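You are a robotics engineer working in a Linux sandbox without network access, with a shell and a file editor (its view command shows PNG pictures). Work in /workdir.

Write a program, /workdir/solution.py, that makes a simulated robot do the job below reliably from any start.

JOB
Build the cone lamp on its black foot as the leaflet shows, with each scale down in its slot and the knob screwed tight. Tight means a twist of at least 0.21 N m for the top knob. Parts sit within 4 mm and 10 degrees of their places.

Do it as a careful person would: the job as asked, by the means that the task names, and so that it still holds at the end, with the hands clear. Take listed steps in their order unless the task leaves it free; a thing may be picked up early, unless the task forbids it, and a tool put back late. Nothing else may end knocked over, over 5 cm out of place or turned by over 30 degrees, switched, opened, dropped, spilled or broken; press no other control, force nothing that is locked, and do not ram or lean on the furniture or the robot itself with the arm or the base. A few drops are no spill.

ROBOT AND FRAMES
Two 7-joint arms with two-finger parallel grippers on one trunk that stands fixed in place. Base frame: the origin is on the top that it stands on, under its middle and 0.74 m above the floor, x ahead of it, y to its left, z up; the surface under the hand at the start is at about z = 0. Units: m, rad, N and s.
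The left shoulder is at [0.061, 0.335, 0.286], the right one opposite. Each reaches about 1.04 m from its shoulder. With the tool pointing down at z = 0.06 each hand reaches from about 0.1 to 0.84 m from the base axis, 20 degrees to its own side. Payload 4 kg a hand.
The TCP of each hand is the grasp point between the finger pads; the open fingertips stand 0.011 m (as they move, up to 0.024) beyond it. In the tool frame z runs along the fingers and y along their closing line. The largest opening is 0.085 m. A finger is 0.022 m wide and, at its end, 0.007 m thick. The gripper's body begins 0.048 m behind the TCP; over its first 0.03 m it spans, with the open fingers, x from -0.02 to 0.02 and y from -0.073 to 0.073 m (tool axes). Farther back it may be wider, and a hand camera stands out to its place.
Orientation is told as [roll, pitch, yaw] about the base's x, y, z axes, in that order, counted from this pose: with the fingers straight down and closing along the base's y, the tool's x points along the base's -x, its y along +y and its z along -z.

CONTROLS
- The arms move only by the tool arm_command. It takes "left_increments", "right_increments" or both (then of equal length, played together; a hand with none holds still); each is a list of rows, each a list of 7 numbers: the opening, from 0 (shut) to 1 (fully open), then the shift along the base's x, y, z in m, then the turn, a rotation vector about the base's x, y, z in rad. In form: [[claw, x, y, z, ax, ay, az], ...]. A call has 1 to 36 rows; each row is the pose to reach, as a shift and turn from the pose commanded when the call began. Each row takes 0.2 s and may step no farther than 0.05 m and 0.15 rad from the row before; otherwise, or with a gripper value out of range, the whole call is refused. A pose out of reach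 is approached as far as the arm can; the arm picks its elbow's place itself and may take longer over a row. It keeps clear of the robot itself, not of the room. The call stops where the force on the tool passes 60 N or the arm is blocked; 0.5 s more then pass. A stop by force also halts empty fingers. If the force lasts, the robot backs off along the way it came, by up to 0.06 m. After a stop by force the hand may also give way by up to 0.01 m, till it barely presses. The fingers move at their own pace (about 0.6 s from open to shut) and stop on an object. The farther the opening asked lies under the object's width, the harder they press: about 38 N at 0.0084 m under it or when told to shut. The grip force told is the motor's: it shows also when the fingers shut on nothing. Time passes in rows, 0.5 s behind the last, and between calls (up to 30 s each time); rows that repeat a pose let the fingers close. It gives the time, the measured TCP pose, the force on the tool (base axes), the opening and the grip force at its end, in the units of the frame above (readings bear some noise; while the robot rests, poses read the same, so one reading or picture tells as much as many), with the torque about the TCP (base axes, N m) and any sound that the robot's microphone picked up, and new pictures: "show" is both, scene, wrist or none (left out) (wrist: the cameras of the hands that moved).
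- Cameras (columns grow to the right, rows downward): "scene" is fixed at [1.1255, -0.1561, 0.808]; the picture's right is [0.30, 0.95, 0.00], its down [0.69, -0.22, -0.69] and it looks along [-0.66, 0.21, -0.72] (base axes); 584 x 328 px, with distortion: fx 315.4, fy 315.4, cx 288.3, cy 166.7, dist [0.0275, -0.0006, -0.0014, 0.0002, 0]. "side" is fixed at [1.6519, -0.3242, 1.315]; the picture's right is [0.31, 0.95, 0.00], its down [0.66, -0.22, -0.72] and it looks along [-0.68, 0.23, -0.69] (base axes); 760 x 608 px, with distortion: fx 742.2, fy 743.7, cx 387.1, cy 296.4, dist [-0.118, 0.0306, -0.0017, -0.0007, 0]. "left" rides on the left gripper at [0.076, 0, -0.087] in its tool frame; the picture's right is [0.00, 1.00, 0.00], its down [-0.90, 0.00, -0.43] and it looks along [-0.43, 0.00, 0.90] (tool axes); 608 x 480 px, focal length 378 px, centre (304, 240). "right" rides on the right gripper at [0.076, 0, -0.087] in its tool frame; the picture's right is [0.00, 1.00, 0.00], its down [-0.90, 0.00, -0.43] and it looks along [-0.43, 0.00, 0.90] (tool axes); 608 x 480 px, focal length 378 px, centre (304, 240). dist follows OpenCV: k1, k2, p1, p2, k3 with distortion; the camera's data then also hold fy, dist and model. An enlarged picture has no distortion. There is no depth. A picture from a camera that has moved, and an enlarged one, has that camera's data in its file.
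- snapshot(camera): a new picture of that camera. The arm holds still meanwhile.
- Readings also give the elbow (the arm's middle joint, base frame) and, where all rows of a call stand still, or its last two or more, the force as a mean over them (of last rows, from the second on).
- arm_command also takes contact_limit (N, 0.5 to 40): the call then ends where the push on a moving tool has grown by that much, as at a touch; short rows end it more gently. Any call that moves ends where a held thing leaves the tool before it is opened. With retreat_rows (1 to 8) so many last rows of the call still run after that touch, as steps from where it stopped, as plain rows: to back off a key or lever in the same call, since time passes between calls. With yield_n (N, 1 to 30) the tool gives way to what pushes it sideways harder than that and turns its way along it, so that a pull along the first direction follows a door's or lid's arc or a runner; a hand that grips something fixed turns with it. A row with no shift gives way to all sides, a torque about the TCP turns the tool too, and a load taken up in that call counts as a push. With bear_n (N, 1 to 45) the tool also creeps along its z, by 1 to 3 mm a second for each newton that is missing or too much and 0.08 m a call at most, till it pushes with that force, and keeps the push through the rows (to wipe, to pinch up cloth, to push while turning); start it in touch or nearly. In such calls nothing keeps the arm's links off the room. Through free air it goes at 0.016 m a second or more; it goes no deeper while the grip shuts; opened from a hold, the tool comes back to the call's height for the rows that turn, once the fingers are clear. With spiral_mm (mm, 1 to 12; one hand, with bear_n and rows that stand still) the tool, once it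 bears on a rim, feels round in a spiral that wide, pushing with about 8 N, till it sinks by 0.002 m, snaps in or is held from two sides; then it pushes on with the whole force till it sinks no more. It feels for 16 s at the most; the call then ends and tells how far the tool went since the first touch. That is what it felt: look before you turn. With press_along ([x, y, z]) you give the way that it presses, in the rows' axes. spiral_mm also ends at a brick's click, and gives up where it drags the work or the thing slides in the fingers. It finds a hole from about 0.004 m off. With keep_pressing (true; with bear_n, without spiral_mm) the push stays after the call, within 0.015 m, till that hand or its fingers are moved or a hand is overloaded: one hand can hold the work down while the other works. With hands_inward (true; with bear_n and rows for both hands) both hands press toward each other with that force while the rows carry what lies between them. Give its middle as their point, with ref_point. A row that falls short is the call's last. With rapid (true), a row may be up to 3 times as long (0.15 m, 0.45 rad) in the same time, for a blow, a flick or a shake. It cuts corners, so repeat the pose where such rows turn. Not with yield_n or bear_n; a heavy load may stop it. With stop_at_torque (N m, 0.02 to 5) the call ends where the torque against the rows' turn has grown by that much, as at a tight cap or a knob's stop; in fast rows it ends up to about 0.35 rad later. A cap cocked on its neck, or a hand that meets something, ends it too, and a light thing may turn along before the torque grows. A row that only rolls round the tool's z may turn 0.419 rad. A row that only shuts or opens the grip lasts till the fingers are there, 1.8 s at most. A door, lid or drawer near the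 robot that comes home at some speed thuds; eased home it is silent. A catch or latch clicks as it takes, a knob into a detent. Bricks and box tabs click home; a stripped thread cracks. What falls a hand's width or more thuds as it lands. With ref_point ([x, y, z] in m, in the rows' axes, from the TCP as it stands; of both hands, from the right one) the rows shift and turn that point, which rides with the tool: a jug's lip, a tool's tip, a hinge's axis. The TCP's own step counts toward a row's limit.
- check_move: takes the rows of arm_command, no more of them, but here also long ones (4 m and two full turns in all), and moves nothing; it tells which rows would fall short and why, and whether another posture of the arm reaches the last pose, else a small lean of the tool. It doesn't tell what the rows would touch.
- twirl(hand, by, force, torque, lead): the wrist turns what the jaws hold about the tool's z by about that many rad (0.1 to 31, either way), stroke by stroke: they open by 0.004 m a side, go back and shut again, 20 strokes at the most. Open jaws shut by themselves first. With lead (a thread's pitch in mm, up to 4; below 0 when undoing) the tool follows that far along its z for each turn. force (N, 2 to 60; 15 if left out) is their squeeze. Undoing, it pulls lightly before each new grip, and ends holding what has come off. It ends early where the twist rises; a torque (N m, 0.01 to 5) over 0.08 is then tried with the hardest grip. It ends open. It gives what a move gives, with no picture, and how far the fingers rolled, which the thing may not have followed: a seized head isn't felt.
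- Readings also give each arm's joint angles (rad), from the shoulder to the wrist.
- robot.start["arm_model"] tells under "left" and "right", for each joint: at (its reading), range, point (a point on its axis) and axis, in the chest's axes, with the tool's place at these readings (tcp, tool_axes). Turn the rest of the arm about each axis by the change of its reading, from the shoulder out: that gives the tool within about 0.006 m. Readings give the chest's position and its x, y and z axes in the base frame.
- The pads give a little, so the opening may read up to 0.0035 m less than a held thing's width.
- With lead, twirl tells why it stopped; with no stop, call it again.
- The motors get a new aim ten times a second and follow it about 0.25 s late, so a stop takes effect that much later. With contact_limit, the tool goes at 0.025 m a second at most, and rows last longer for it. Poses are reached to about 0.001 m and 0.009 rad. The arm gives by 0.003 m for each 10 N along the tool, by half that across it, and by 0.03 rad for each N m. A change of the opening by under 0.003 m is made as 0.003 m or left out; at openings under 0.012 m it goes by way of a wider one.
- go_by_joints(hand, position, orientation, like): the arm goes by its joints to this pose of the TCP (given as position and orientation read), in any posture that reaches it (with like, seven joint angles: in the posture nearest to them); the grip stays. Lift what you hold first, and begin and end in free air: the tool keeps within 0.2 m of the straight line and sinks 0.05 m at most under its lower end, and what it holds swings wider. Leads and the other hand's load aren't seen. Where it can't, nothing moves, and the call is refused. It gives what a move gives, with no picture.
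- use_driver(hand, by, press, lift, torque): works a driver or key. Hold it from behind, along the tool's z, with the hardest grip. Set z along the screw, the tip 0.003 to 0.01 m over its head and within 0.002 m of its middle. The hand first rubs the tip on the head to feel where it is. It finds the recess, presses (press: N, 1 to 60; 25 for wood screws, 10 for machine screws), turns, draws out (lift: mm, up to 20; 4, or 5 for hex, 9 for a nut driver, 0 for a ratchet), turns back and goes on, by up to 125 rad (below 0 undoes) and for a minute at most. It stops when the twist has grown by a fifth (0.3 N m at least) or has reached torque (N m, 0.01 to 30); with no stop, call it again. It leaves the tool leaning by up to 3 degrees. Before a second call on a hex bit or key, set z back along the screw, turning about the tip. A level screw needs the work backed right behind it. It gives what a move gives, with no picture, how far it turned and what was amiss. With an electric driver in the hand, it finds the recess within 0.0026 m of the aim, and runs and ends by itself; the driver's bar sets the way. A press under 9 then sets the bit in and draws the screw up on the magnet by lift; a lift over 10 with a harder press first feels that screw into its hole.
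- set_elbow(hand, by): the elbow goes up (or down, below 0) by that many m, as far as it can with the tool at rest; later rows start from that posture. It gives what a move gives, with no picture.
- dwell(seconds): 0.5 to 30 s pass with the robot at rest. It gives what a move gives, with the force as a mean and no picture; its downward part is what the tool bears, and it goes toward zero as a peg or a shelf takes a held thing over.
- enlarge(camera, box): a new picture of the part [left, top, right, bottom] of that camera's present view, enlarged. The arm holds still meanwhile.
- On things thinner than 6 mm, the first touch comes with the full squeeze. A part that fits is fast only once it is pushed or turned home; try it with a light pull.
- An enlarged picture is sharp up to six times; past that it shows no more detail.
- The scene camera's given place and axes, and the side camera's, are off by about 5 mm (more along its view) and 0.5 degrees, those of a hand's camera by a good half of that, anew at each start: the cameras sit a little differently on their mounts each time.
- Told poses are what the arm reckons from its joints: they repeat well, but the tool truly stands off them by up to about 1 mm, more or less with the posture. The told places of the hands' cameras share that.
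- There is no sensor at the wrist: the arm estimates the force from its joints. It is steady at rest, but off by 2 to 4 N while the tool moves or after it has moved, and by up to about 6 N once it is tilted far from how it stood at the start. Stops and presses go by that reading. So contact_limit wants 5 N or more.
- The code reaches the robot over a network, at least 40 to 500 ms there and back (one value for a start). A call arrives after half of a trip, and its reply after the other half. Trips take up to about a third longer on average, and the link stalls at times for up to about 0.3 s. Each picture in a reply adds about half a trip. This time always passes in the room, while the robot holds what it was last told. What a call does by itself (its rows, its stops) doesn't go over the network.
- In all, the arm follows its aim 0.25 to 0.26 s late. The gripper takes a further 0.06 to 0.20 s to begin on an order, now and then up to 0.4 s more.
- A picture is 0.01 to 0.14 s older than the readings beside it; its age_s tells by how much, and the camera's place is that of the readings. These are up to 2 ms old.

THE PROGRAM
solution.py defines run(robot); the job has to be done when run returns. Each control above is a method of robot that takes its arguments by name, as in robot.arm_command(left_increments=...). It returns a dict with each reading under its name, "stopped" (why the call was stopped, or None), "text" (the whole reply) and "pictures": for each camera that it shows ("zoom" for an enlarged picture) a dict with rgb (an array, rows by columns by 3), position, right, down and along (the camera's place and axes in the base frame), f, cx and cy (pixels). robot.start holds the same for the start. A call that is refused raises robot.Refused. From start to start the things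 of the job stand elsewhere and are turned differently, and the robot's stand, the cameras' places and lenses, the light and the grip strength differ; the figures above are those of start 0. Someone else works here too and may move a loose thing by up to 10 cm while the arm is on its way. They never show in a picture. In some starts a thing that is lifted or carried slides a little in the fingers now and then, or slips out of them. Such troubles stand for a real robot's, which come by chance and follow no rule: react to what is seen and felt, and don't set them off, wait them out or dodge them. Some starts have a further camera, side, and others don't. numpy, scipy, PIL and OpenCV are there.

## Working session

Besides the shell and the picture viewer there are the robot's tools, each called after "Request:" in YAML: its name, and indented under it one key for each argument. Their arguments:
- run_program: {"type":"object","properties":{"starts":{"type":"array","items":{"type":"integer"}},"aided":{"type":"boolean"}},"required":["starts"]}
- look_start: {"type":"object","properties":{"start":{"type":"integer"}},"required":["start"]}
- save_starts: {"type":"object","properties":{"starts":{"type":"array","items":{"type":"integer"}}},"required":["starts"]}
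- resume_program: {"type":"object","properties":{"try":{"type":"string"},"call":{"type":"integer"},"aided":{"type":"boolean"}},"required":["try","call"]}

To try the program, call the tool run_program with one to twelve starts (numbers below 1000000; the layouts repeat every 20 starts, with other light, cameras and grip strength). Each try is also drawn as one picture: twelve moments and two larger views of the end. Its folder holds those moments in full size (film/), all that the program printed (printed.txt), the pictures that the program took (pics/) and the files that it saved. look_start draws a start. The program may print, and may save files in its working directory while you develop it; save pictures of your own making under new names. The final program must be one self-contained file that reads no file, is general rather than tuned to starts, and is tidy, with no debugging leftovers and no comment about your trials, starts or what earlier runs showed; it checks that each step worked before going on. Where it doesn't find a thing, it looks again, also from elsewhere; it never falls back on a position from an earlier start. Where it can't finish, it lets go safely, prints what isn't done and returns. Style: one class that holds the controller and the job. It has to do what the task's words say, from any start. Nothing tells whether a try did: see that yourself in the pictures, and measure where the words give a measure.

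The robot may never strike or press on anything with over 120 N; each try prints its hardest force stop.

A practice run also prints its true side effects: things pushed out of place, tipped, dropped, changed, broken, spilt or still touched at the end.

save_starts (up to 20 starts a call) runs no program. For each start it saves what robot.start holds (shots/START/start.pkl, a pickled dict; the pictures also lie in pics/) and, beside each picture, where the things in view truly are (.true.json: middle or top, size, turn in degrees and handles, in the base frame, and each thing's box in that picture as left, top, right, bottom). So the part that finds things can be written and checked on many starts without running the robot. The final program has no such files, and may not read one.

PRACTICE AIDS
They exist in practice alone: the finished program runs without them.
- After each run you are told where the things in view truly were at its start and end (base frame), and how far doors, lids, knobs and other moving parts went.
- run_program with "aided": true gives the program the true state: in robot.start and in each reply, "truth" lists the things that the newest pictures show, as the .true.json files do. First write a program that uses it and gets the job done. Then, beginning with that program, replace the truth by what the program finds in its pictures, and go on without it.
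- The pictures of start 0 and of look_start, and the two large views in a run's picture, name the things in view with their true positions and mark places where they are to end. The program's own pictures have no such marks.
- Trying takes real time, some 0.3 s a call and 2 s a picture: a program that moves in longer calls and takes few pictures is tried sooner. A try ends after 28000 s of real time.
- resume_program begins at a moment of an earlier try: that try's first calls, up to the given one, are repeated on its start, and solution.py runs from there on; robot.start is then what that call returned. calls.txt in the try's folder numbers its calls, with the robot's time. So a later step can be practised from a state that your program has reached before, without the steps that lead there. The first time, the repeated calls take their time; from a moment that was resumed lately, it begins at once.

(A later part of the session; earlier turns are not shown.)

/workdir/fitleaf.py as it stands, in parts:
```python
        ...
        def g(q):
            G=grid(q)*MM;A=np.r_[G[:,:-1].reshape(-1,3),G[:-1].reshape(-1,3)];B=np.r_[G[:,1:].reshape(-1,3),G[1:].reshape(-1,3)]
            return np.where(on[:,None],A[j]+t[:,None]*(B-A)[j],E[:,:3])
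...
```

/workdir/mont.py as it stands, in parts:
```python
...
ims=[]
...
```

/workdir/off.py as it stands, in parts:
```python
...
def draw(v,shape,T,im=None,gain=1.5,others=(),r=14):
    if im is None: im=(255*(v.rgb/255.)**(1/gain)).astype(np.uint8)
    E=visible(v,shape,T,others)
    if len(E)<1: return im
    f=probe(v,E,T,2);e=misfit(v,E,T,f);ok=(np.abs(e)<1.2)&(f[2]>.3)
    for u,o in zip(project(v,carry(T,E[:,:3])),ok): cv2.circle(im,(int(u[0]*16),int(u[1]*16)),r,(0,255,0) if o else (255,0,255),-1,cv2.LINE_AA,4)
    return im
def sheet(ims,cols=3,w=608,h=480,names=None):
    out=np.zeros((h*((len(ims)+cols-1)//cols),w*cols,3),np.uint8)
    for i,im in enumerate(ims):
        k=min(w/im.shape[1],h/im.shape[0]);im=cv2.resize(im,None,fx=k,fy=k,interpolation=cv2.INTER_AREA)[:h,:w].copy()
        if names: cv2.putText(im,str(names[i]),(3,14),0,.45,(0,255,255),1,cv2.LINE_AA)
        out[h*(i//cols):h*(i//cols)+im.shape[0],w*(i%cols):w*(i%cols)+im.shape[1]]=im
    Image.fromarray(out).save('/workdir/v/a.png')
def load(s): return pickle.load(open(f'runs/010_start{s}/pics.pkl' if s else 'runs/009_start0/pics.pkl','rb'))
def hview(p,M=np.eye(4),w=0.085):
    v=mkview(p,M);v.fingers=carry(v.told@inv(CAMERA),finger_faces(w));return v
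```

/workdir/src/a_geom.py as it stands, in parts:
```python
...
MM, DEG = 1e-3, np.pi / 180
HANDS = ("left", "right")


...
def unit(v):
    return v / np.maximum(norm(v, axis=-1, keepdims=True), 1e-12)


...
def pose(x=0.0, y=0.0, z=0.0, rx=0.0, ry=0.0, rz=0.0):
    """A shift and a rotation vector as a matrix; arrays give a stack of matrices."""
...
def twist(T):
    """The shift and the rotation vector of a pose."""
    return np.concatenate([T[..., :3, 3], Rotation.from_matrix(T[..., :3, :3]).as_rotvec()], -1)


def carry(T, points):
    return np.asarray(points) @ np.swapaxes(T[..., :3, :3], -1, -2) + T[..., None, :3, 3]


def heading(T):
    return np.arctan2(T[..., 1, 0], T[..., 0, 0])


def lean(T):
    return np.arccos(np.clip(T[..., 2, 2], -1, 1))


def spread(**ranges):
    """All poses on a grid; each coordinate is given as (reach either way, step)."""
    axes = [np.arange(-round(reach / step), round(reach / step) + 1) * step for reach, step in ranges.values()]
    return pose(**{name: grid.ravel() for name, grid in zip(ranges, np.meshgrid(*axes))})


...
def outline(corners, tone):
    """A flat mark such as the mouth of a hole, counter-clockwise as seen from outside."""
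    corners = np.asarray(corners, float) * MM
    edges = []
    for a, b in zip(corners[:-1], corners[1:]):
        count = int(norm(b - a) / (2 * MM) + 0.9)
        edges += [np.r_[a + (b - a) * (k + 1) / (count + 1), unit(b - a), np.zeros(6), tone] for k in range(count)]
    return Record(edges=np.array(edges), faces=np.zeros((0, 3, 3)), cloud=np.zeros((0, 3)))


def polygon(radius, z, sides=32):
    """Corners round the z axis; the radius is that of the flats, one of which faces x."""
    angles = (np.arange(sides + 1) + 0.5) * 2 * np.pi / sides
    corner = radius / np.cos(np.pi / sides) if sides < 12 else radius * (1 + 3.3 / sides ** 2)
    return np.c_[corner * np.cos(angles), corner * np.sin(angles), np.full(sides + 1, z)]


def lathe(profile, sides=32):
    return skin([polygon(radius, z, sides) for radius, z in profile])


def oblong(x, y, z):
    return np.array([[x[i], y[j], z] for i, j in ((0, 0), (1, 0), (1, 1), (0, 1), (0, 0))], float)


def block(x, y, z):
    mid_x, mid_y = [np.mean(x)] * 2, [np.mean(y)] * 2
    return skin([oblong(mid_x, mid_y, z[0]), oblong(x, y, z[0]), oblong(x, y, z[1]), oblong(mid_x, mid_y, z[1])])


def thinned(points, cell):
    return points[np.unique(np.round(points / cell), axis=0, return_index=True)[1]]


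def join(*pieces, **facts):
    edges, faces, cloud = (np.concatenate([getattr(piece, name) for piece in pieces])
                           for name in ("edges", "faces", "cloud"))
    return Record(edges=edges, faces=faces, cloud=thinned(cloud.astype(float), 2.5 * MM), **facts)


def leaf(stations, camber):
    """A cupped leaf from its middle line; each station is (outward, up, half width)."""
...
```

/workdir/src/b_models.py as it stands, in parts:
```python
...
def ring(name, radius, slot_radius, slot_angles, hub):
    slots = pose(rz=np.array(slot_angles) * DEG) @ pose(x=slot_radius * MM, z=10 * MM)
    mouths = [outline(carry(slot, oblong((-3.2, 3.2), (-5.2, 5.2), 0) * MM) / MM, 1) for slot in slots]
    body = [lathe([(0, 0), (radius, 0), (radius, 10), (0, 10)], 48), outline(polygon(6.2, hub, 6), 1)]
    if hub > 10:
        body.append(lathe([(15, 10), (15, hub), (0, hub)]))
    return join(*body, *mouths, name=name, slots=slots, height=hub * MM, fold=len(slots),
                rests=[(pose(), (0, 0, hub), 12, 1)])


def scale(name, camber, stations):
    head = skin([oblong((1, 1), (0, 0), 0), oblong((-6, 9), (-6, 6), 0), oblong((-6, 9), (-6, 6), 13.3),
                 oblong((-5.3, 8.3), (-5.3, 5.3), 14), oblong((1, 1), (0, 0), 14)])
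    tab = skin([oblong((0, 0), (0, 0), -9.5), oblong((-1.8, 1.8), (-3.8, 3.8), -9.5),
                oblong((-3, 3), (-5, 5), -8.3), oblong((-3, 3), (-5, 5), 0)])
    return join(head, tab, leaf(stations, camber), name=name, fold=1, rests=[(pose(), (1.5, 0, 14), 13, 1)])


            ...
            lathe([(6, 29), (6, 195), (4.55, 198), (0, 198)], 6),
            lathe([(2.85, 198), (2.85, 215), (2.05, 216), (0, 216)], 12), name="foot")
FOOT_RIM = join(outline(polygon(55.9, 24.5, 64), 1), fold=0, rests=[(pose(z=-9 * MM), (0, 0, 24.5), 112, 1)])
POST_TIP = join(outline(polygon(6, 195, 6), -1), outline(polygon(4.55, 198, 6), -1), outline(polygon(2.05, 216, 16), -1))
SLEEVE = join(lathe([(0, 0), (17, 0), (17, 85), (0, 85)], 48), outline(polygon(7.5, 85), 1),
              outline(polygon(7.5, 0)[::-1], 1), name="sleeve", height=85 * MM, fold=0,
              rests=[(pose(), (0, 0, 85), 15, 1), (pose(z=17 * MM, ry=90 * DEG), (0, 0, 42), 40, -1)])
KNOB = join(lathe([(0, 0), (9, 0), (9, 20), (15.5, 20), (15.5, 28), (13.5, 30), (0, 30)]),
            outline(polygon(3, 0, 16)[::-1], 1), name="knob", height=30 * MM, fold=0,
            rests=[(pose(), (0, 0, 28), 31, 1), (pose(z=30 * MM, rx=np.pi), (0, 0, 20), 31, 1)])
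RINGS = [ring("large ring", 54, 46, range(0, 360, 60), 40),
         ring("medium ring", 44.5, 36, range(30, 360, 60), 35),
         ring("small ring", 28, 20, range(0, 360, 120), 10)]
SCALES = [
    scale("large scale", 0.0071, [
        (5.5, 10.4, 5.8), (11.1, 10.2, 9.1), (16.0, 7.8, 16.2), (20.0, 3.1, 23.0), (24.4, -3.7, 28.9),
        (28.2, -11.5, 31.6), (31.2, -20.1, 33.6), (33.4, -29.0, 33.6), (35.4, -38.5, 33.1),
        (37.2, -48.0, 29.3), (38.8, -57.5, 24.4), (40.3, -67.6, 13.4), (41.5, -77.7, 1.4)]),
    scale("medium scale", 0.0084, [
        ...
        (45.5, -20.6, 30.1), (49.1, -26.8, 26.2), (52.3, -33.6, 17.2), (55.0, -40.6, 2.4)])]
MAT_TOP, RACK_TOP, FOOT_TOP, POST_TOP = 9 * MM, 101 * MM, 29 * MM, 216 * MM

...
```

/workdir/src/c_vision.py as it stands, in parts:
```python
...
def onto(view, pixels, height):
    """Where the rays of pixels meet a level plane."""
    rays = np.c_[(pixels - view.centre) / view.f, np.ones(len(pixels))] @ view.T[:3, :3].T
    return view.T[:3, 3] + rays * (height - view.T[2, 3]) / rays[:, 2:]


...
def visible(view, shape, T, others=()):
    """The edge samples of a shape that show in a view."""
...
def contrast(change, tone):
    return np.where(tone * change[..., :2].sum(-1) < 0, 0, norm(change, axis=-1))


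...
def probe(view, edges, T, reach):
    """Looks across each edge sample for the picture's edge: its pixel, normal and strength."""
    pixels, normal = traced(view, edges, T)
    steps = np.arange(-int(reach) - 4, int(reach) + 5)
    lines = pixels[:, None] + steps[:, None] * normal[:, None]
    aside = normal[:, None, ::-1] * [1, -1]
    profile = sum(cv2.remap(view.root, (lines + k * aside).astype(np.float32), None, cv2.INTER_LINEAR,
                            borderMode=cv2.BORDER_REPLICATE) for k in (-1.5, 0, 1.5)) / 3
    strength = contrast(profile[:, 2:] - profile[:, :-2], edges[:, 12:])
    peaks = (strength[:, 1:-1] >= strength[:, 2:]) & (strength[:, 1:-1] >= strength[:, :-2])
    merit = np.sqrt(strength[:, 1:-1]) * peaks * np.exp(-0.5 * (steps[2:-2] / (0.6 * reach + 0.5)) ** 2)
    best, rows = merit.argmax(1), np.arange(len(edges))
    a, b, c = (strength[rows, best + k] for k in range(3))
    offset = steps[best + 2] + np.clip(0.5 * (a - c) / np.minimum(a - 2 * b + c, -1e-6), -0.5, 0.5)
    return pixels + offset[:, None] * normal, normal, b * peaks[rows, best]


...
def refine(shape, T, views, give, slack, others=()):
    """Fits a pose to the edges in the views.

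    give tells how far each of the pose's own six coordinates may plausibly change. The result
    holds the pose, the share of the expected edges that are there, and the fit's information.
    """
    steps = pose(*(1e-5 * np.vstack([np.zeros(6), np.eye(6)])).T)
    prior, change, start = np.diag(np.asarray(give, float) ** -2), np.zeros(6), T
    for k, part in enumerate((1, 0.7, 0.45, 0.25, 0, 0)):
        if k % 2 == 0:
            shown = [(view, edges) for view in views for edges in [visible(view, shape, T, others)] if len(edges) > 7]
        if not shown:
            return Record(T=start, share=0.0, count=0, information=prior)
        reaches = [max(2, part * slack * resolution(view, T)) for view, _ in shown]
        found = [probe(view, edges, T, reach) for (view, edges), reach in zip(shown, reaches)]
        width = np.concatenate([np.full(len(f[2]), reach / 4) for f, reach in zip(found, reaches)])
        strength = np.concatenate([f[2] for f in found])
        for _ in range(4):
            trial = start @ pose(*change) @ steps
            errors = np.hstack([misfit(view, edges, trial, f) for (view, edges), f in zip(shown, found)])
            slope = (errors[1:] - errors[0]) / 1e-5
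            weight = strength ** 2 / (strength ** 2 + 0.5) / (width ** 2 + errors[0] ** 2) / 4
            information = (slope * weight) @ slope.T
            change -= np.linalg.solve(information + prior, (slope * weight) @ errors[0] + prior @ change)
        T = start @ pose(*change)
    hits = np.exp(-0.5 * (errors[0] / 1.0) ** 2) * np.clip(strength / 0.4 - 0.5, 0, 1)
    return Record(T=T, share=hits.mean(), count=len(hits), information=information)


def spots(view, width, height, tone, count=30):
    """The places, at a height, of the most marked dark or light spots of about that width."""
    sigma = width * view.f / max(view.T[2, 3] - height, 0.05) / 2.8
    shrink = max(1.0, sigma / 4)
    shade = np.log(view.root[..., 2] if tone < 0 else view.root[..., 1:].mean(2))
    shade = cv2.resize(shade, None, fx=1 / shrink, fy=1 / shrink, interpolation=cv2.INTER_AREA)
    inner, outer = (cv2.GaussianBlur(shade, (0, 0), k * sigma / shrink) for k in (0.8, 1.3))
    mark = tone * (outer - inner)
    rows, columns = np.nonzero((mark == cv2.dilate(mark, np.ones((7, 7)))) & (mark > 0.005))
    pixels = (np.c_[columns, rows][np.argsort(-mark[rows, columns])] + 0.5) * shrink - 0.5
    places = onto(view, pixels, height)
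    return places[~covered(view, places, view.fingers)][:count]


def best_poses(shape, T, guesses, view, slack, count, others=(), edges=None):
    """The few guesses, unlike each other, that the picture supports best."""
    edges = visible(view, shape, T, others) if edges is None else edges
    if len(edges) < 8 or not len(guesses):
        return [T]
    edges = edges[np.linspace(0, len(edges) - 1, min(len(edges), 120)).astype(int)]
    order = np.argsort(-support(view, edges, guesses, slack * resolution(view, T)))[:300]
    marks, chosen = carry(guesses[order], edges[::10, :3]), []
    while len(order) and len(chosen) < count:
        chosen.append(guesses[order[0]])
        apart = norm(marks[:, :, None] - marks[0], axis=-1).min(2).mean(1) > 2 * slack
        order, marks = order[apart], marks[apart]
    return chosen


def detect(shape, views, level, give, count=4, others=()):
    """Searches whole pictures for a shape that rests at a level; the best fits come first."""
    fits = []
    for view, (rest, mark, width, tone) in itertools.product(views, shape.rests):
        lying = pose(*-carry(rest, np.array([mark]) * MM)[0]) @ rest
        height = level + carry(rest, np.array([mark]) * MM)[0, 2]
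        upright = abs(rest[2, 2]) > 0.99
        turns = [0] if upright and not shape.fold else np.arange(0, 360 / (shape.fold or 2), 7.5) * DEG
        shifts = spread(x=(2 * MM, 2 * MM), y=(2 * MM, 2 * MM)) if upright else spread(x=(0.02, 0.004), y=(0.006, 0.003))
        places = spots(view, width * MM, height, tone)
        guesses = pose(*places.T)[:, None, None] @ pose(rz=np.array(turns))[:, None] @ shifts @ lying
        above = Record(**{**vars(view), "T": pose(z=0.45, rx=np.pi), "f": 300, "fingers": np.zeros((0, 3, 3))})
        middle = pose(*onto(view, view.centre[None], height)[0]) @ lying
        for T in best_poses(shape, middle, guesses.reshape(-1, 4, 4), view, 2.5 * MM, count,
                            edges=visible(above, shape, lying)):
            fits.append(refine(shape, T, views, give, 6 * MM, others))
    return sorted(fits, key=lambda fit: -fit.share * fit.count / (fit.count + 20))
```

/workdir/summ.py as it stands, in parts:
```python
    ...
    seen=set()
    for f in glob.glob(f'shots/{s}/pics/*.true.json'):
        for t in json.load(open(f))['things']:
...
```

```bash
cd /workdir; python3 - <<'E'
s=open('src/c_vision.py').read()
s=s.replace("""        shifts = spread(x=(2 * MM, 2 * MM), y=(2 * MM, 2 * MM)) if upright else spread(x=(0.02, 0.004), y=(0.006, 0.003))
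""","""        stray = (2 + width / 7) * MM
        shifts = spread(x=(stray if upright else 0.03, 2.5 * MM), y=(stray, 2.5 * MM))
""")
open('src/c_vision.py','w').write(s)
s=open('src/b_models.py').read()
s=s.replace("""(0, 216)], 12), name="foot")
FOOT_RIM = join(outline(polygon(55.9, 24.5, 64), 1), fold=0, rests=[(pose(z=-9 * MM), (0, 0, 24.5), 112, 1)])""","""(0, 216)], 12), name="foot")
FOOT_RIM = join(outline(polygon(55.9, 24.5, 64), 1), fold=0, rests=[(pose(z=-9 * MM), (0, 0, 24.5), 112, 1)])""")
open('src/b_models.py','w').write(s)
E
cat > t2.py <<'E'
from off import *
import time
def calibrate(views,F):
  x=np.zeros(10);F0=F
  for far in(.012,.002):
    obs=[]
    for v in views:
        v.T=v.told@pose(*x[:6])
        for shape,z,step in((FOOT_RIM,.0245,1.5*MM),(POST_TIP,.198,.4*MM)):
            G=F@spread(x=(far,step),y=(far,step))
            fits=[refine(shape,T,[v],(.01,.01,.01,1e-4,1e-4,.03 if shape is POST_TIP else 1e-4),2*step) for T in best_poses(shape,F,G,v,step,3)]
            f=max(fits,key=lambda f:f.share)
            if f.share>.4: obs.append((inv(v.T)@f.T@pose(z=z),v.told,z,f.share))
    def res(x):
        M=pose(*x[:6]);Fx=F0@pose(*x[6:9],0,0,x[9]);r=[x[:3]/.004,x[3:6]/.007,[x[8]/.0003]]
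        for C,told,z,_ in obs:
            Q=inv(told@M)@Fx@pose(z=z);a,b=Q[:3,3],C[:3,3];r+=[(unit(a)-unit(b))*norm(a)/.0002,[(norm(a)-norm(b))/.0005 if z<.1 else heading(inv(C)@Q)/.004]]
        return np.concatenate(r)
    r=least_squares(res,x,x_scale=1e-3,loss='soft_l1');x=r.x
    M=pose(*r.x[:6]);F=F0@pose(*r.x[6:9],0,0,r.x[9])
  return M,F,np.abs(r.fun[7:]).max()
out={};ims=[]
for s in(0,1,3,6,10,12,13,16,17):
    P=load(s);t=time.time()
    f=detect(FOOT_RIM,[hview(P['o0'])],MAT_TOP,(.01,.01,1e-3,1e-4,1e-4,1e-4))
    print(s,'foot',f[0].T[:3,3]*1000,[round(float(g.share),2) for g in f],round(time.time()-t,1))
    ims.append(draw(hview(P['o0']),FOOT_RIM,f[0].T))
    F0=pose(.4384,-.028,0,rz=45*DEG) if s!=12 else pose(.403,-.0635,0,rz=45*DEG)
    for h in HANDS:
        M,F,o=calibrate([hview(P[f'c{h}{i}']) for i in(0,1,5)],F0);out[s,h]=M
        print('  ',h,twist(M)*1000,F[:3,3]*1000,round(heading(F)/DEG,1),round(o,1))
pickle.dump(out,open('mounts.pkl','wb'));sheet(ims,3,500,395)
E
python3 t2.py 2>&1 | cut -c1-330
```

```text
0 foot [437.13 -25.95   0.17] [0.65, 0.65, 0.65, 0.65] 0.1
   left [ 0.24 -0.25 -4.23 -1.43 -1.87  0.25] [438.27 -27.66  -0.17] 45.0 1.2
   right [ 2.5   1.87  3.23  6.64  4.68 -3.82] [437.04 -28.15   0.04] 45.0 1.4
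1 foot [440.29 -25.4    1.16] [0.64, 0.64, 0.56, 0.56] 0.2
   left [ 3.97 -1.48  6.16 -6.6   5.1  -2.47] [438.15 -28.11  -0.14] 44.7 1.3
   right [ 2.37 -2.37 -5.16  1.7   2.56 -0.23] [438.08 -28.64  -0.23] 45.1 1.5
3 foot [440.39 -30.86   1.32] [0.63, 0.63, 0.56, 0.56] 0.2
   left [ 2.35  0.18  3.93 -2.47 -2.95 -7.06] [438.39 -28.41  -0.08] 45.2 0.6
   right [ 0.7  -0.08 -0.95  0.66 -2.24  6.14] [438.7  -29.05  -0.35] 44.8 2.2
6 foot [438.36 -24.98   0.16] [0.68, 0.68, 0.68, 0.68] 0.2
   left [-0.6  -0.2  -0.84  0.44  2.63  4.2 ] [438.68 -27.74  -0.19] 44.9 1.5
   right [-2.24  1.21  1.76  2.6   1.1   1.04] [439.58 -28.52   0.04] 45.0 0.9
10 foot [438.59 -29.52   0.52] [0.66, 0.66, 0.57, 0.56] 0.2
   left [ 1.76 -1.58  1.02 -2.09 -3.87 -0.36] [438.59 -28.63  -0.12] 45.0 0.7
   right [ 1.23  0.68 -4.52 -4.32 -5.5   4.55] [439.65 -30.42  -0.35] 44.9 5.2
12 foot [405.39 -64.64   0.58] [0.64, 0.64, 0.64, 0.56] 0.2
   left [-1.02 -1.86  3.88 -4.16  3.01  2.94] [403.3  -63.29  -0.12] 45.1 0.9
   right [ 1.26 -1.34 -9.19  2.37  1.43  0.64] [403.19 -63.81  -0.32] 45.1 2.2
13 foot [438.42 -27.91   1.45] [0.62, 0.62, 0.62, 0.56] 0.1
   left [ 0.56 -2.62  5.97 -3.58  4.58 -3.85] [438.51 -27.89  -0.16] 45.3 1.0
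   right [ 1.27  1.12  1.45 -0.48 -0.5   2.2 ] [438.23 -28.06  -0.21] 45.0 1.3
16 foot [445.49 -27.15   0.42] [0.66, 0.66, 0.66, 0.57] 0.2
   left [ 2.    4.1   3.06  0.74 -0.47  8.66] [438.77 -27.28  -0.  ] 44.9 0.8
   right [ 1.04  0.71 -6.59  2.06  1.05 -2.62] [438.91 -28.12  -0.19] 45.2 1.1
17 foot [439.08 -36.92   0.75] [0.65, 0.65, 0.56, 0.56] 0.2
   left [-3.01 -0.13  2.08 -3.48 -6.86 -1.78] [438.48 -28.12  -0.24] 45.0 1.4
   right [-0.89 -0.45  2.99 -8.17 -0.61 -1.73] [438.51 -28.38  -0.12] 45.1 1.0
```

View /workdir/v/a.png

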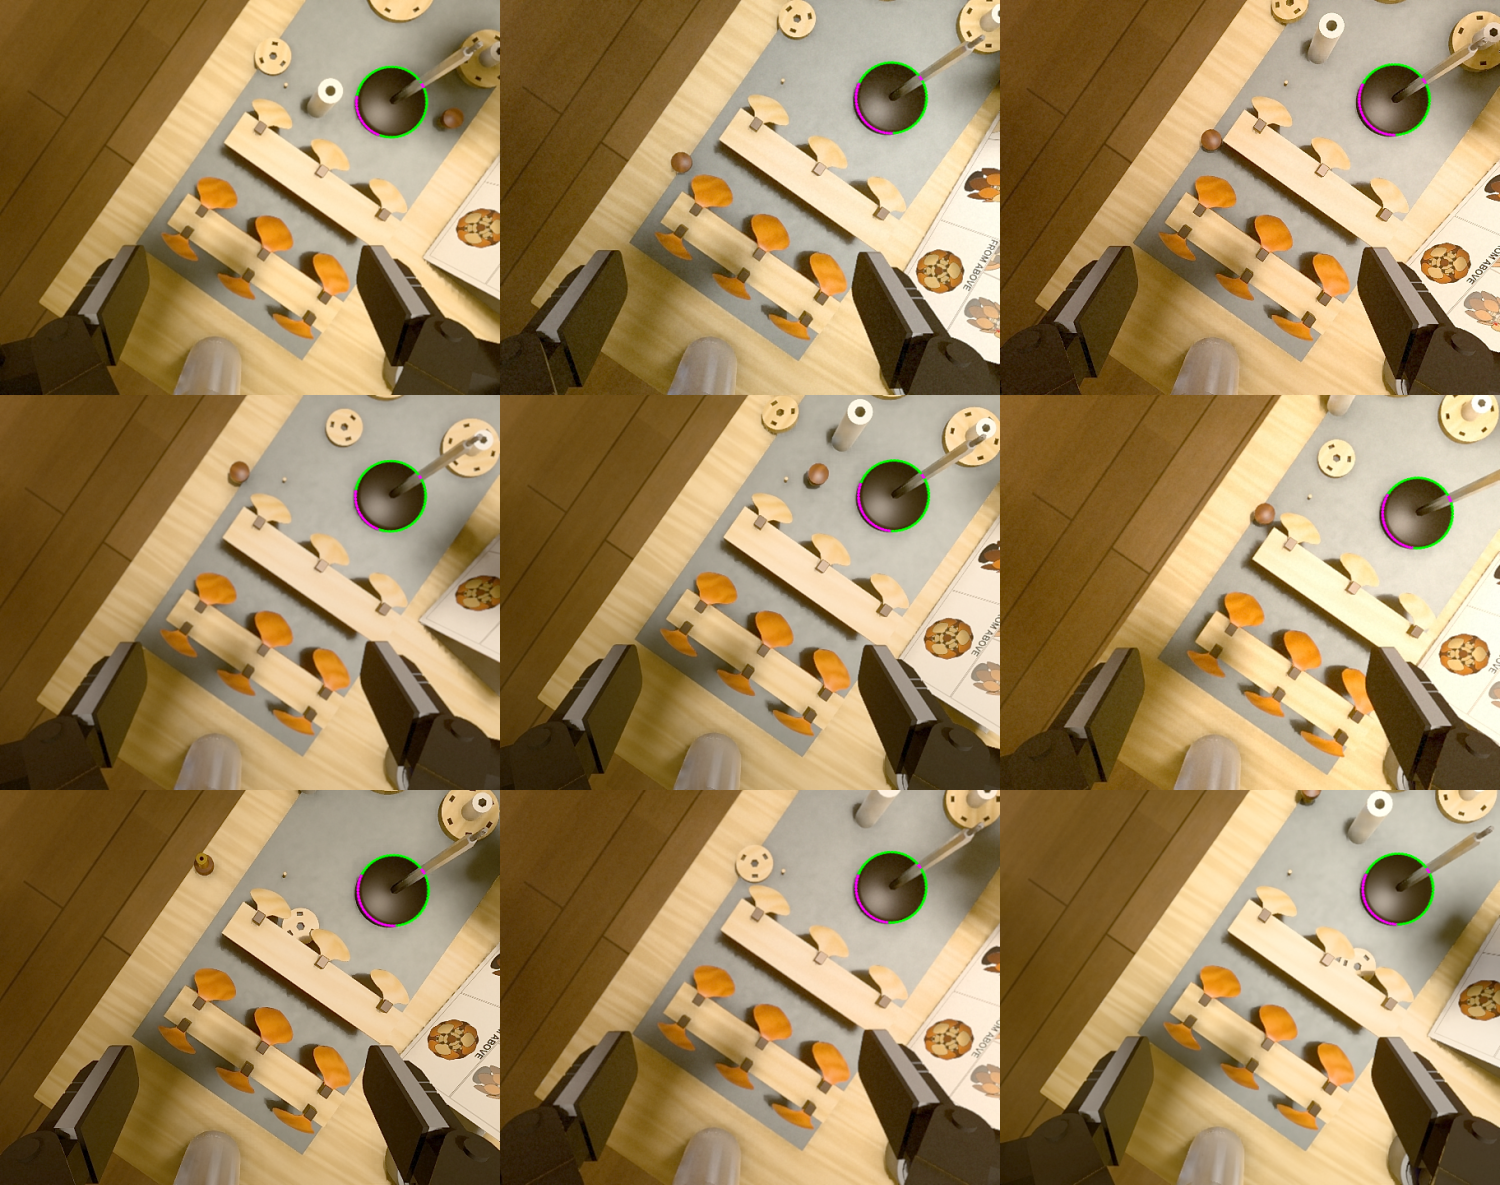

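```bash
cd /workdir
cat > t3.py <<'E'
from off import *
import time
MO=pickle.load(open('mounts.pkl','rb'));ims=[]
for s in map(int,sys.argv[1:]):
    P=load(s);t=time.time();vs=[hview(P[n],MO[s,P[n]['hand']]) for n in('o0','o1','o2','o3left','o3right')]
    tr={}
    for f in glob.glob(f'shots/{s}/pics/*.true.json'):
        for x in json.load(open(f))['things']: tr[x['name'].replace('lamp ','').replace('light ','')]=x
    im=[v.rgb.copy() for v in vs[:2]];print('==',s)
    for sh in [SLEEVE,*RINGS,KNOB,*SCALES]:
        t=time.time();sc=sh in SCALES
        fits=detect(sh,vs,RACK_TOP if sc else 0.005,(.01,.01,.001,.01,.01,.1) if sc else (.01,.01,.005,.07,.07,.2),count=10 if sc else 3);d=[]
        for f in fits:
            if all(norm(f.T[:3,3]-g.T[:3,3])>(.02 if sc else .05) for g in d): d.append(f)
        n=1 if not sc else 3 if 'small' in sh.name else 6
        err=carry(d[0].T,[[0,0,sh.height/2]])[0]*1000-(np.array(tr[sh.name]['centre'])*1000 if sh.name in tr else 0) if not sc else ''
        print(sh.name,err,round(lean(d[0].T)/DEG),' '.join(f'{f.share:.2f}/{f.count}'+(' |' if i==n-1 else '') for i,f in enumerate(d[:n+2])),round(time.time()-t,1))
        for f in d[:n]:
            for v,i in zip(vs,im): draw(v,sh,f.T,i,r=8)
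    ims+=im
sheet(ims,3)
E
python3 t3.py 1 13 16 2>&1 | cut -c1-200
```

```text
== 1
sleeve [-1.09 -1.22  3.18] 89 0.73/637 | 0.39/463 0.38/640 14.5
large ring [-1.6  -0.13  3.44] 2 0.71/1665 | 0.40/543 1.0
medium ring [-0.61 -0.61  0.53] 2 0.74/1569 | 0.37/519 0.20/1348 1.0
small ring [-0.76 -1.42  1.3 ] 3 0.78/1121 | 0.33/985 0.28/918 1.2
knob [392.56 311.06  24.9 ] 7 0.73/197 | 0.56/197 0.42/511 0.9
large scale  1 0.85/357 0.80/360 0.77/377 0.59/313 0.57/474 0.58/373 | 0.58/198 0.55/325 5.8
Traceback (most recent call last):
  File "/workdir/t3.py", line 11, in <module>
    t=time.time();sc=sh in SCALES
                     ^^^^^^^^^^^^
ValueError: operands could not be broadcast together with shapes (640,13) (597,13) 
```

View /workdir/v/a.png

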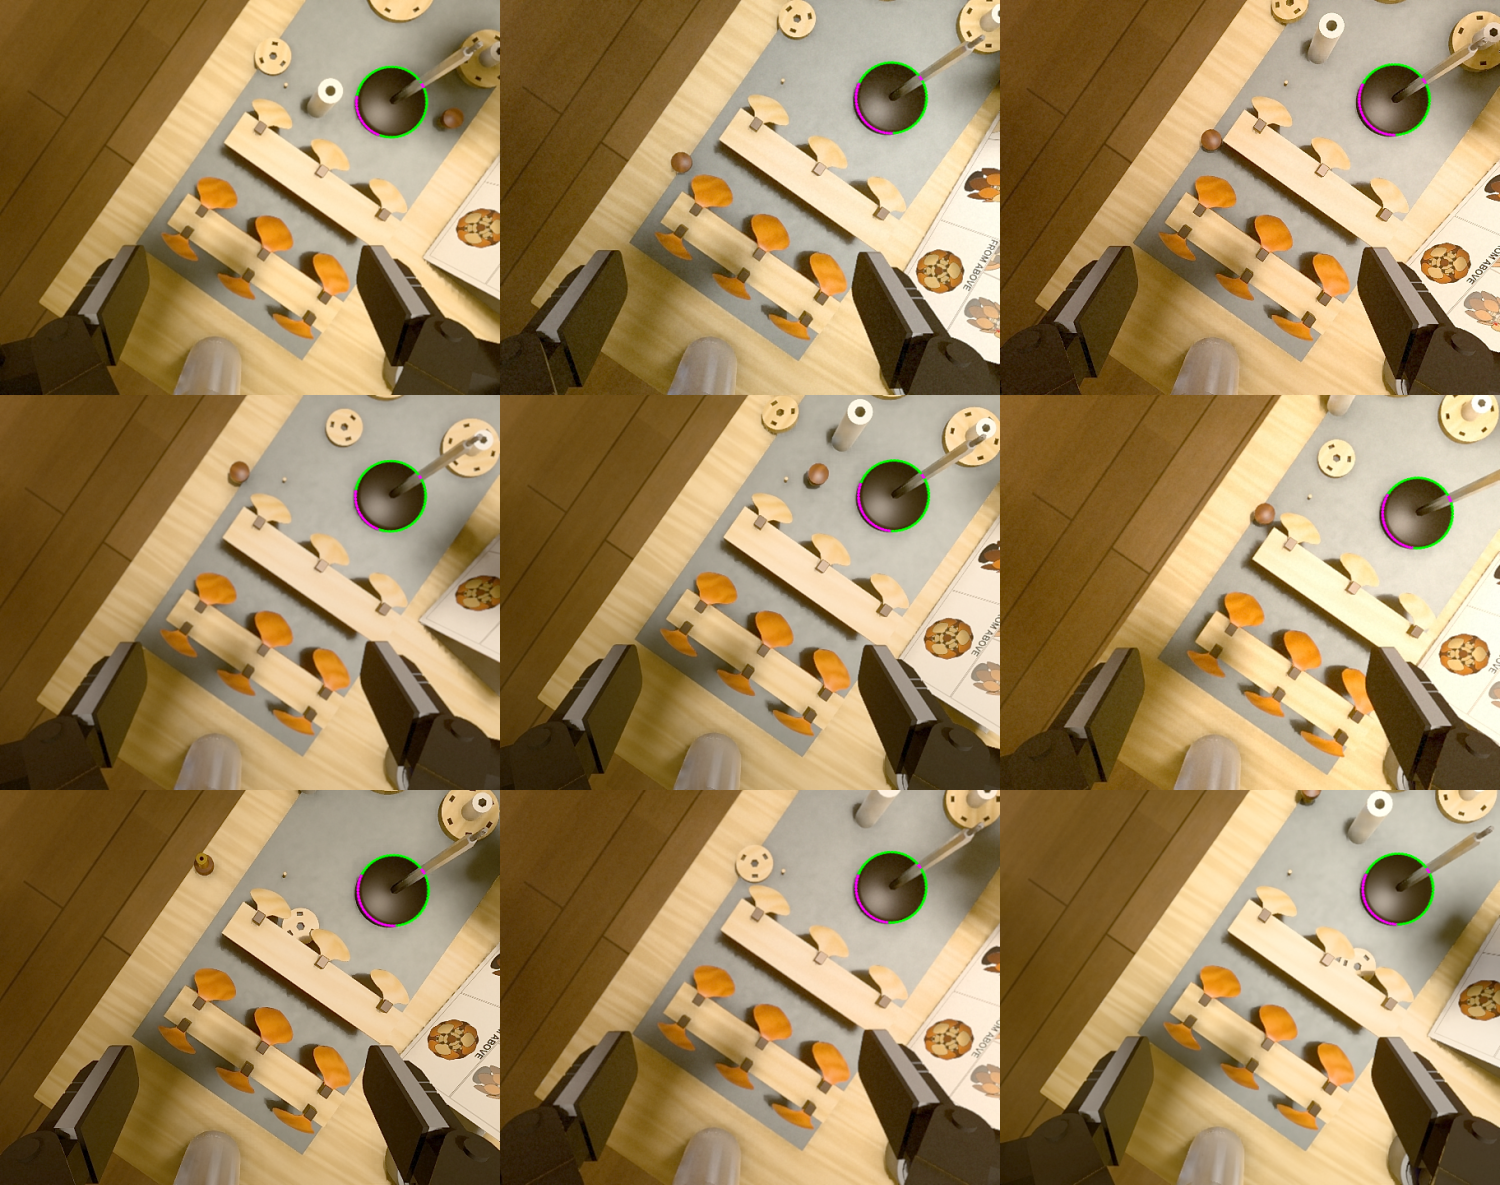

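```bash
cd /workdir; python3 - <<'E'
s=open('src/c_vision.py').read()
s=s.replace("""    profile = sum(cv2.remap(view.root, (lines + k * aside).astype(np.float32), None, cv2.INTER_LINEAR,
                            borderMode=cv2.BORDER_REPLICATE) for k in (-1.5, 0, 1.5)) / 3
    strength = contrast(profile[:, 2:] - profile[:, :-2], edges[:, 12:])
""","""    before, at, after = (cv2.remap(view.root, (lines + k * aside).astype(np.float32), None, cv2.INTER_LINEAR,
                                   borderMode=cv2.BORDER_REPLICATE) for k in (-1.5, 0, 1.5))
    profile = (before + at + after) / 3
    strength = contrast(profile[:, 2:] - profile[:, :-2], edges[:, 12:])
    askew = norm(after - before, axis=-1)[:, 2:-2]
""")
s=s.replace("""    merit = np.sqrt(strength[:, 1:-1]) * peaks * np.exp""","""    clean = np.maximum(strength[:, 1:-1] - 0.8 * askew, 0) * peaks
    merit = np.sqrt(clean) * np.exp""")
s=s.replace("normal, b * peaks[rows, best]","normal, clean[rows, best]")
s=s.replace("hits = np.exp(-0.5 * (errors[0] / 1.0) ** 2) * np.clip(strength / 0.4 - 0.5, 0, 1)","hits = np.exp(-0.5 * errors[0] ** 2) * np.clip(strength / 0.5 - 0.4, 0, 1)")
a=s.index("def detect(")
s=s[:a]+'''def merit(fit):
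    return fit.share * fit.count / (fit.count + 25)


def detect(shape, views, level, give, others=()):
    """Searches whole pictures for a shape that rests at a level, and gives the best fit."""
    fits = [Record(T=None, share=0.0, count=0)]
    for rest, mark, width, tone in shape.rests:
        mark = carry(rest, np.array([mark]) * MM)[0]
        lying, upright = pose(*-mark) @ rest, abs(rest[2, 2]) > 0.99
        step = min(7.5 * DEG, 3.5 * MM / norm(carry(lying, shape.edges[:, :3])[:, :2], axis=1).mean())
        turns = np.arange(0, 2 * np.pi / (shape.fold or 2), step) if shape.fold or not upright else np.zeros(1)
        stray = (2 + width / 7) * MM
        shifts = spread(x=(stray, 2.5 * MM) if upright else (0.03, 5 * MM), y=(stray, 2.5 * MM))
        above = Record(T=pose(z=0.45, rx=np.pi), f=300, centre=300, rgb=np.zeros((600, 600)), fingers=NO_FACES)
        edges = visible(above, shape, lying)
        for view in views:
            places = spots(view, width * MM, level + mark[2], tone, 30 if upright else 12)
            guesses = pose(*places.T)[:, None, None] @ pose(rz=turns)[:, None] @ shifts @ lying
            middle = pose(*onto(view, view.centre[None], level + mark[2])[0])
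            for T in best_poses(shape, middle, guesses.reshape(-1, 4, 4), view, 2.5 * MM, 3, edges=edges):
                fits.append(refine(shape, T, views, give, 5 * MM, others))
    return max(fits, key=merit)

'''
s=s.replace("def spots(view, width, height, tone, count=30)","def spots(view, width, height, tone, count)")
s=s.replace("    merit = np.sqrt(clean)","    likely = np.sqrt(clean)").replace("best, rows = merit.argmax","best, rows = likely.argmax")
s=s.replace("""    marks, chosen = carry(guesses[order], edges[::10, :3]), []""","""    marks, chosen = carry(guesses[order], edges[::2, :3]), []""").replace("apart = norm(marks[:, :, None] - marks[0], axis=-1).min(2).mean(1) > 2 * slack","apart = cKDTree(marks[0]).query(marks)[0].mean(1) > 1.5 * slack")
open('src/c_vision.py','w').write(s)
s=open('src/a_geom.py').read()
s=s.replace('HANDS = ("left", "right")','HANDS = ("left", "right")\nNO_FACES = np.zeros((0, 3, 3))').replace("faces=np.zeros((0, 3, 3))","faces=NO_FACES")
s=s.replace('''def thinned(''','''def plain(shape):
    """A shape that is in the way but whose edges are not looked for."""
    return Record(edges=shape.edges[:0], faces=shape.faces, cloud=shape.cloud)


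def moved(T, shape):
    turned = (shape.edges[:, 3:12].reshape(-1, 3) @ T[:3, :3].T).reshape(-1, 9)
    return Record(edges=np.c_[carry(T, shape.edges[:, :3]), turned, shape.edges[:, 12]],
                  faces=carry(T, shape.faces), cloud=carry(T, shape.cloud))


def thinned(''')
open('src/a_geom.py','w').write(s)
s=open('src/b_models.py').read()
s=s.replace("""    body = [lathe([(0, 0), (radius, 0), (radius, 10), (0, 10)], 48), outline(polygon(6.2, hub, 6), 1)]
    if hub > 10:
        body.append(lathe([(15, 10), (15, hub), (0, hub)]))
""","""    body = [plain(lathe([(0, 0), (radius, 0), (radius, 10), (0, 10)])), outline(polygon(6.2, hub, 6), 1),
            outline(polygon(radius, 10, 120), 0)]
    if hub > 10:
        body += [plain(lathe([(15, 10), (15, hub), (0, hub)])), outline(polygon(15, hub, 48), -1)]
""")
s=s.replace("""    return join(head, tab, leaf(stations, camber), name=name, fold=1, rests=[(pose(), (1.5, 0, 14), 13, 1)])
""","""    return join(head, plain(tab), leaf(stations, camber), name=name, fold=1)


def rack(kind, rows):
    slots = np.array([pose(rz=row * np.pi) @ pose(0.016, y) for row in range(rows) for y in (-0.1, 0, 0.1)])
    board = join(plain(block((-25, 25), (-135, 135), (-10, 0))), plain(block((-6, 6), (-125, 125), (-92, -10))),
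                 outline(oblong((-25, 25), (-135, 135), 0), 0), name="rack")
    return join(board, *(moved(slot, kind) for slot in slots), board=board, slots=slots, fold=rows,
                rests=[(pose(), (17.5, 0, 14), 13, 1)])
""")
s=s.replace("MAT_TOP, RACK","RACKS = [rack(kind, rows) for kind, rows in zip(SCALES, (2, 2, 1))]\nMAT_TOP, RACK")
open('src/b_models.py','w').write(s)
E
cat > t3.py <<'E'
from off import *
import time
MO=pickle.load(open('mounts.pkl','rb'));ims=[]
for s in map(int,sys.argv[1:]):
    P=load(s);t=time.time();vs=[hview(P[n],MO[s,P[n]['hand']]) for n in('o0','o1','o2','o3left','o3right')]
    tr={}
    for f in glob.glob(f'shots/{s}/pics/*.true.json'):
        for x in json.load(open(f))['things']: tr[x['name'].replace('lamp ','').replace('light ','')]=x
    im=[v.rgb.copy() for v in vs[:2]];o=[];line=f'{s}:'
    for i,sh in enumerate([*RACKS,*RINGS[:2],SLEEVE,RINGS[2],KNOB]):
        sc=i<3
        f=detect(sh,vs,RACK_TOP if sc else 0.005,(.01,.01,.003,.005,.005,.1) if sc else (.01,.01,.005,.07,.07,.2),o)
        err=f.T[:3,3]*1000 if sc else carry(f.T,[[0,0,sh.height/2]])[0]*1000-(np.array(tr[sh.name]['centre'])*1000 if sh.name in tr else 0)
        line+=f' {err.round().astype(int)} {round(lean(f.T)/DEG)} {f.share:.2f}|'
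        for v,i in zip(vs,im): draw(v,sh,f.T,i,r=8,others=o)
        o.append(carry(f.T,sh.faces))
    ims+=im;print(line,round(time.time()-t))
sheet(ims[:4],2)
E
(python3 t3.py 13 17 0 1 > /tmp/a & python3 t3.py 3 6 10 12 16 >/tmp/b; wait; cat /tmp/a /tmp/b) 2>&1 | tr -s ' '
```

```text
13: [ 697 -229 101] 0 0.72| [167 158 103] 0 0.65| [332 134 102] 0 0.80| [-2 1 5] 2 0.66| [0 1 2] 3 0.74| [ 0 1 -1] 0 0.82| [0 0 3] 5 0.85| [536 259 18] 178 0.72| 88
17: [ 767 -159 102] 0 0.51| [332 134 102] 1 0.38| [332 134 103] 0 0.77| [-2 1 7] 2 0.64| [0 1 3] 3 0.70| [0 0 0] 0 0.77| [214 -44 -4] 5 0.19| [611 83 27] 0 0.76| 86
0: [ 695 -229 102] 0 0.73| [332 135 103] 1 0.38| [332 135 103] 0 0.76| [-2 1 5] 2 0.62| [-1 1 3] 2 0.66| [-1 0 1] 0 0.79| [-1 1 3] 4 0.79| [ 394 -110 27] 3 0.70| 95
1: [ 696 -230 102] 0 0.72| [332 135 102] 1 0.38| [332 135 102] 0 0.74| [-3 0 6] 2 0.67| [-1 1 3] 3 0.68| [-1 -1 3] 89 0.68| [-1 -1 2] 4 0.74| [393 311 25] 4 0.68| 83
3: [ 697 -231 101] 0 0.73| [167 158 102] 0 0.62| [333 134 102] 0 0.76| [-1 0 4] 2 0.64| [1 0 2] 2 0.73| [ 1 -1 -1] 0 0.78| [-101 -304 2] 1 0.93| [424 265 24] 6 0.65| 85
6: [ 698 -231 101] 0 0.73| [167 160 102] 0 0.60| [333 135 103] 0 0.71| [-1 1 5] 2 0.60| [0 1 2] 3 0.65| [ 2 0 -1] 89 0.66| [2 0 0] 5 0.73| [518 203 16] 1 0.73| 89
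10: [ 698 -232 101] 0 0.69| [ 698 -232 101] 0 0.39| [333 134 102] 0 0.69| [-1 -1 4] 2 0.59| [ 0 -1 1] 2 0.66| [ 1 -1 -1] 0 0.75| [ 1 0 -1] 8 0.62| [489 86 25] 1 0.80| 94
12: [ 662 -265 101] 0 0.67| [131 123 102] 0 0.66| [297 99 103] 0 0.76| [-2 0 6] 2 0.57| [0 1 2] 3 0.66| [0 1 1] 0 0.76| [0 0 2] 5 0.76| [441 176 27] 4 0.65| 83
16: [ 697 -229 102] 0 0.70| [166 160 101] 0 0.59| [333 135 103] 0 0.72| [-2 -1 5] 9 0.56| [0 2 4] 3 0.68| [1 1 1] 0 0.76| [0 0 2] 4 0.72| [613 -96 27] 1 0.74| 44
```

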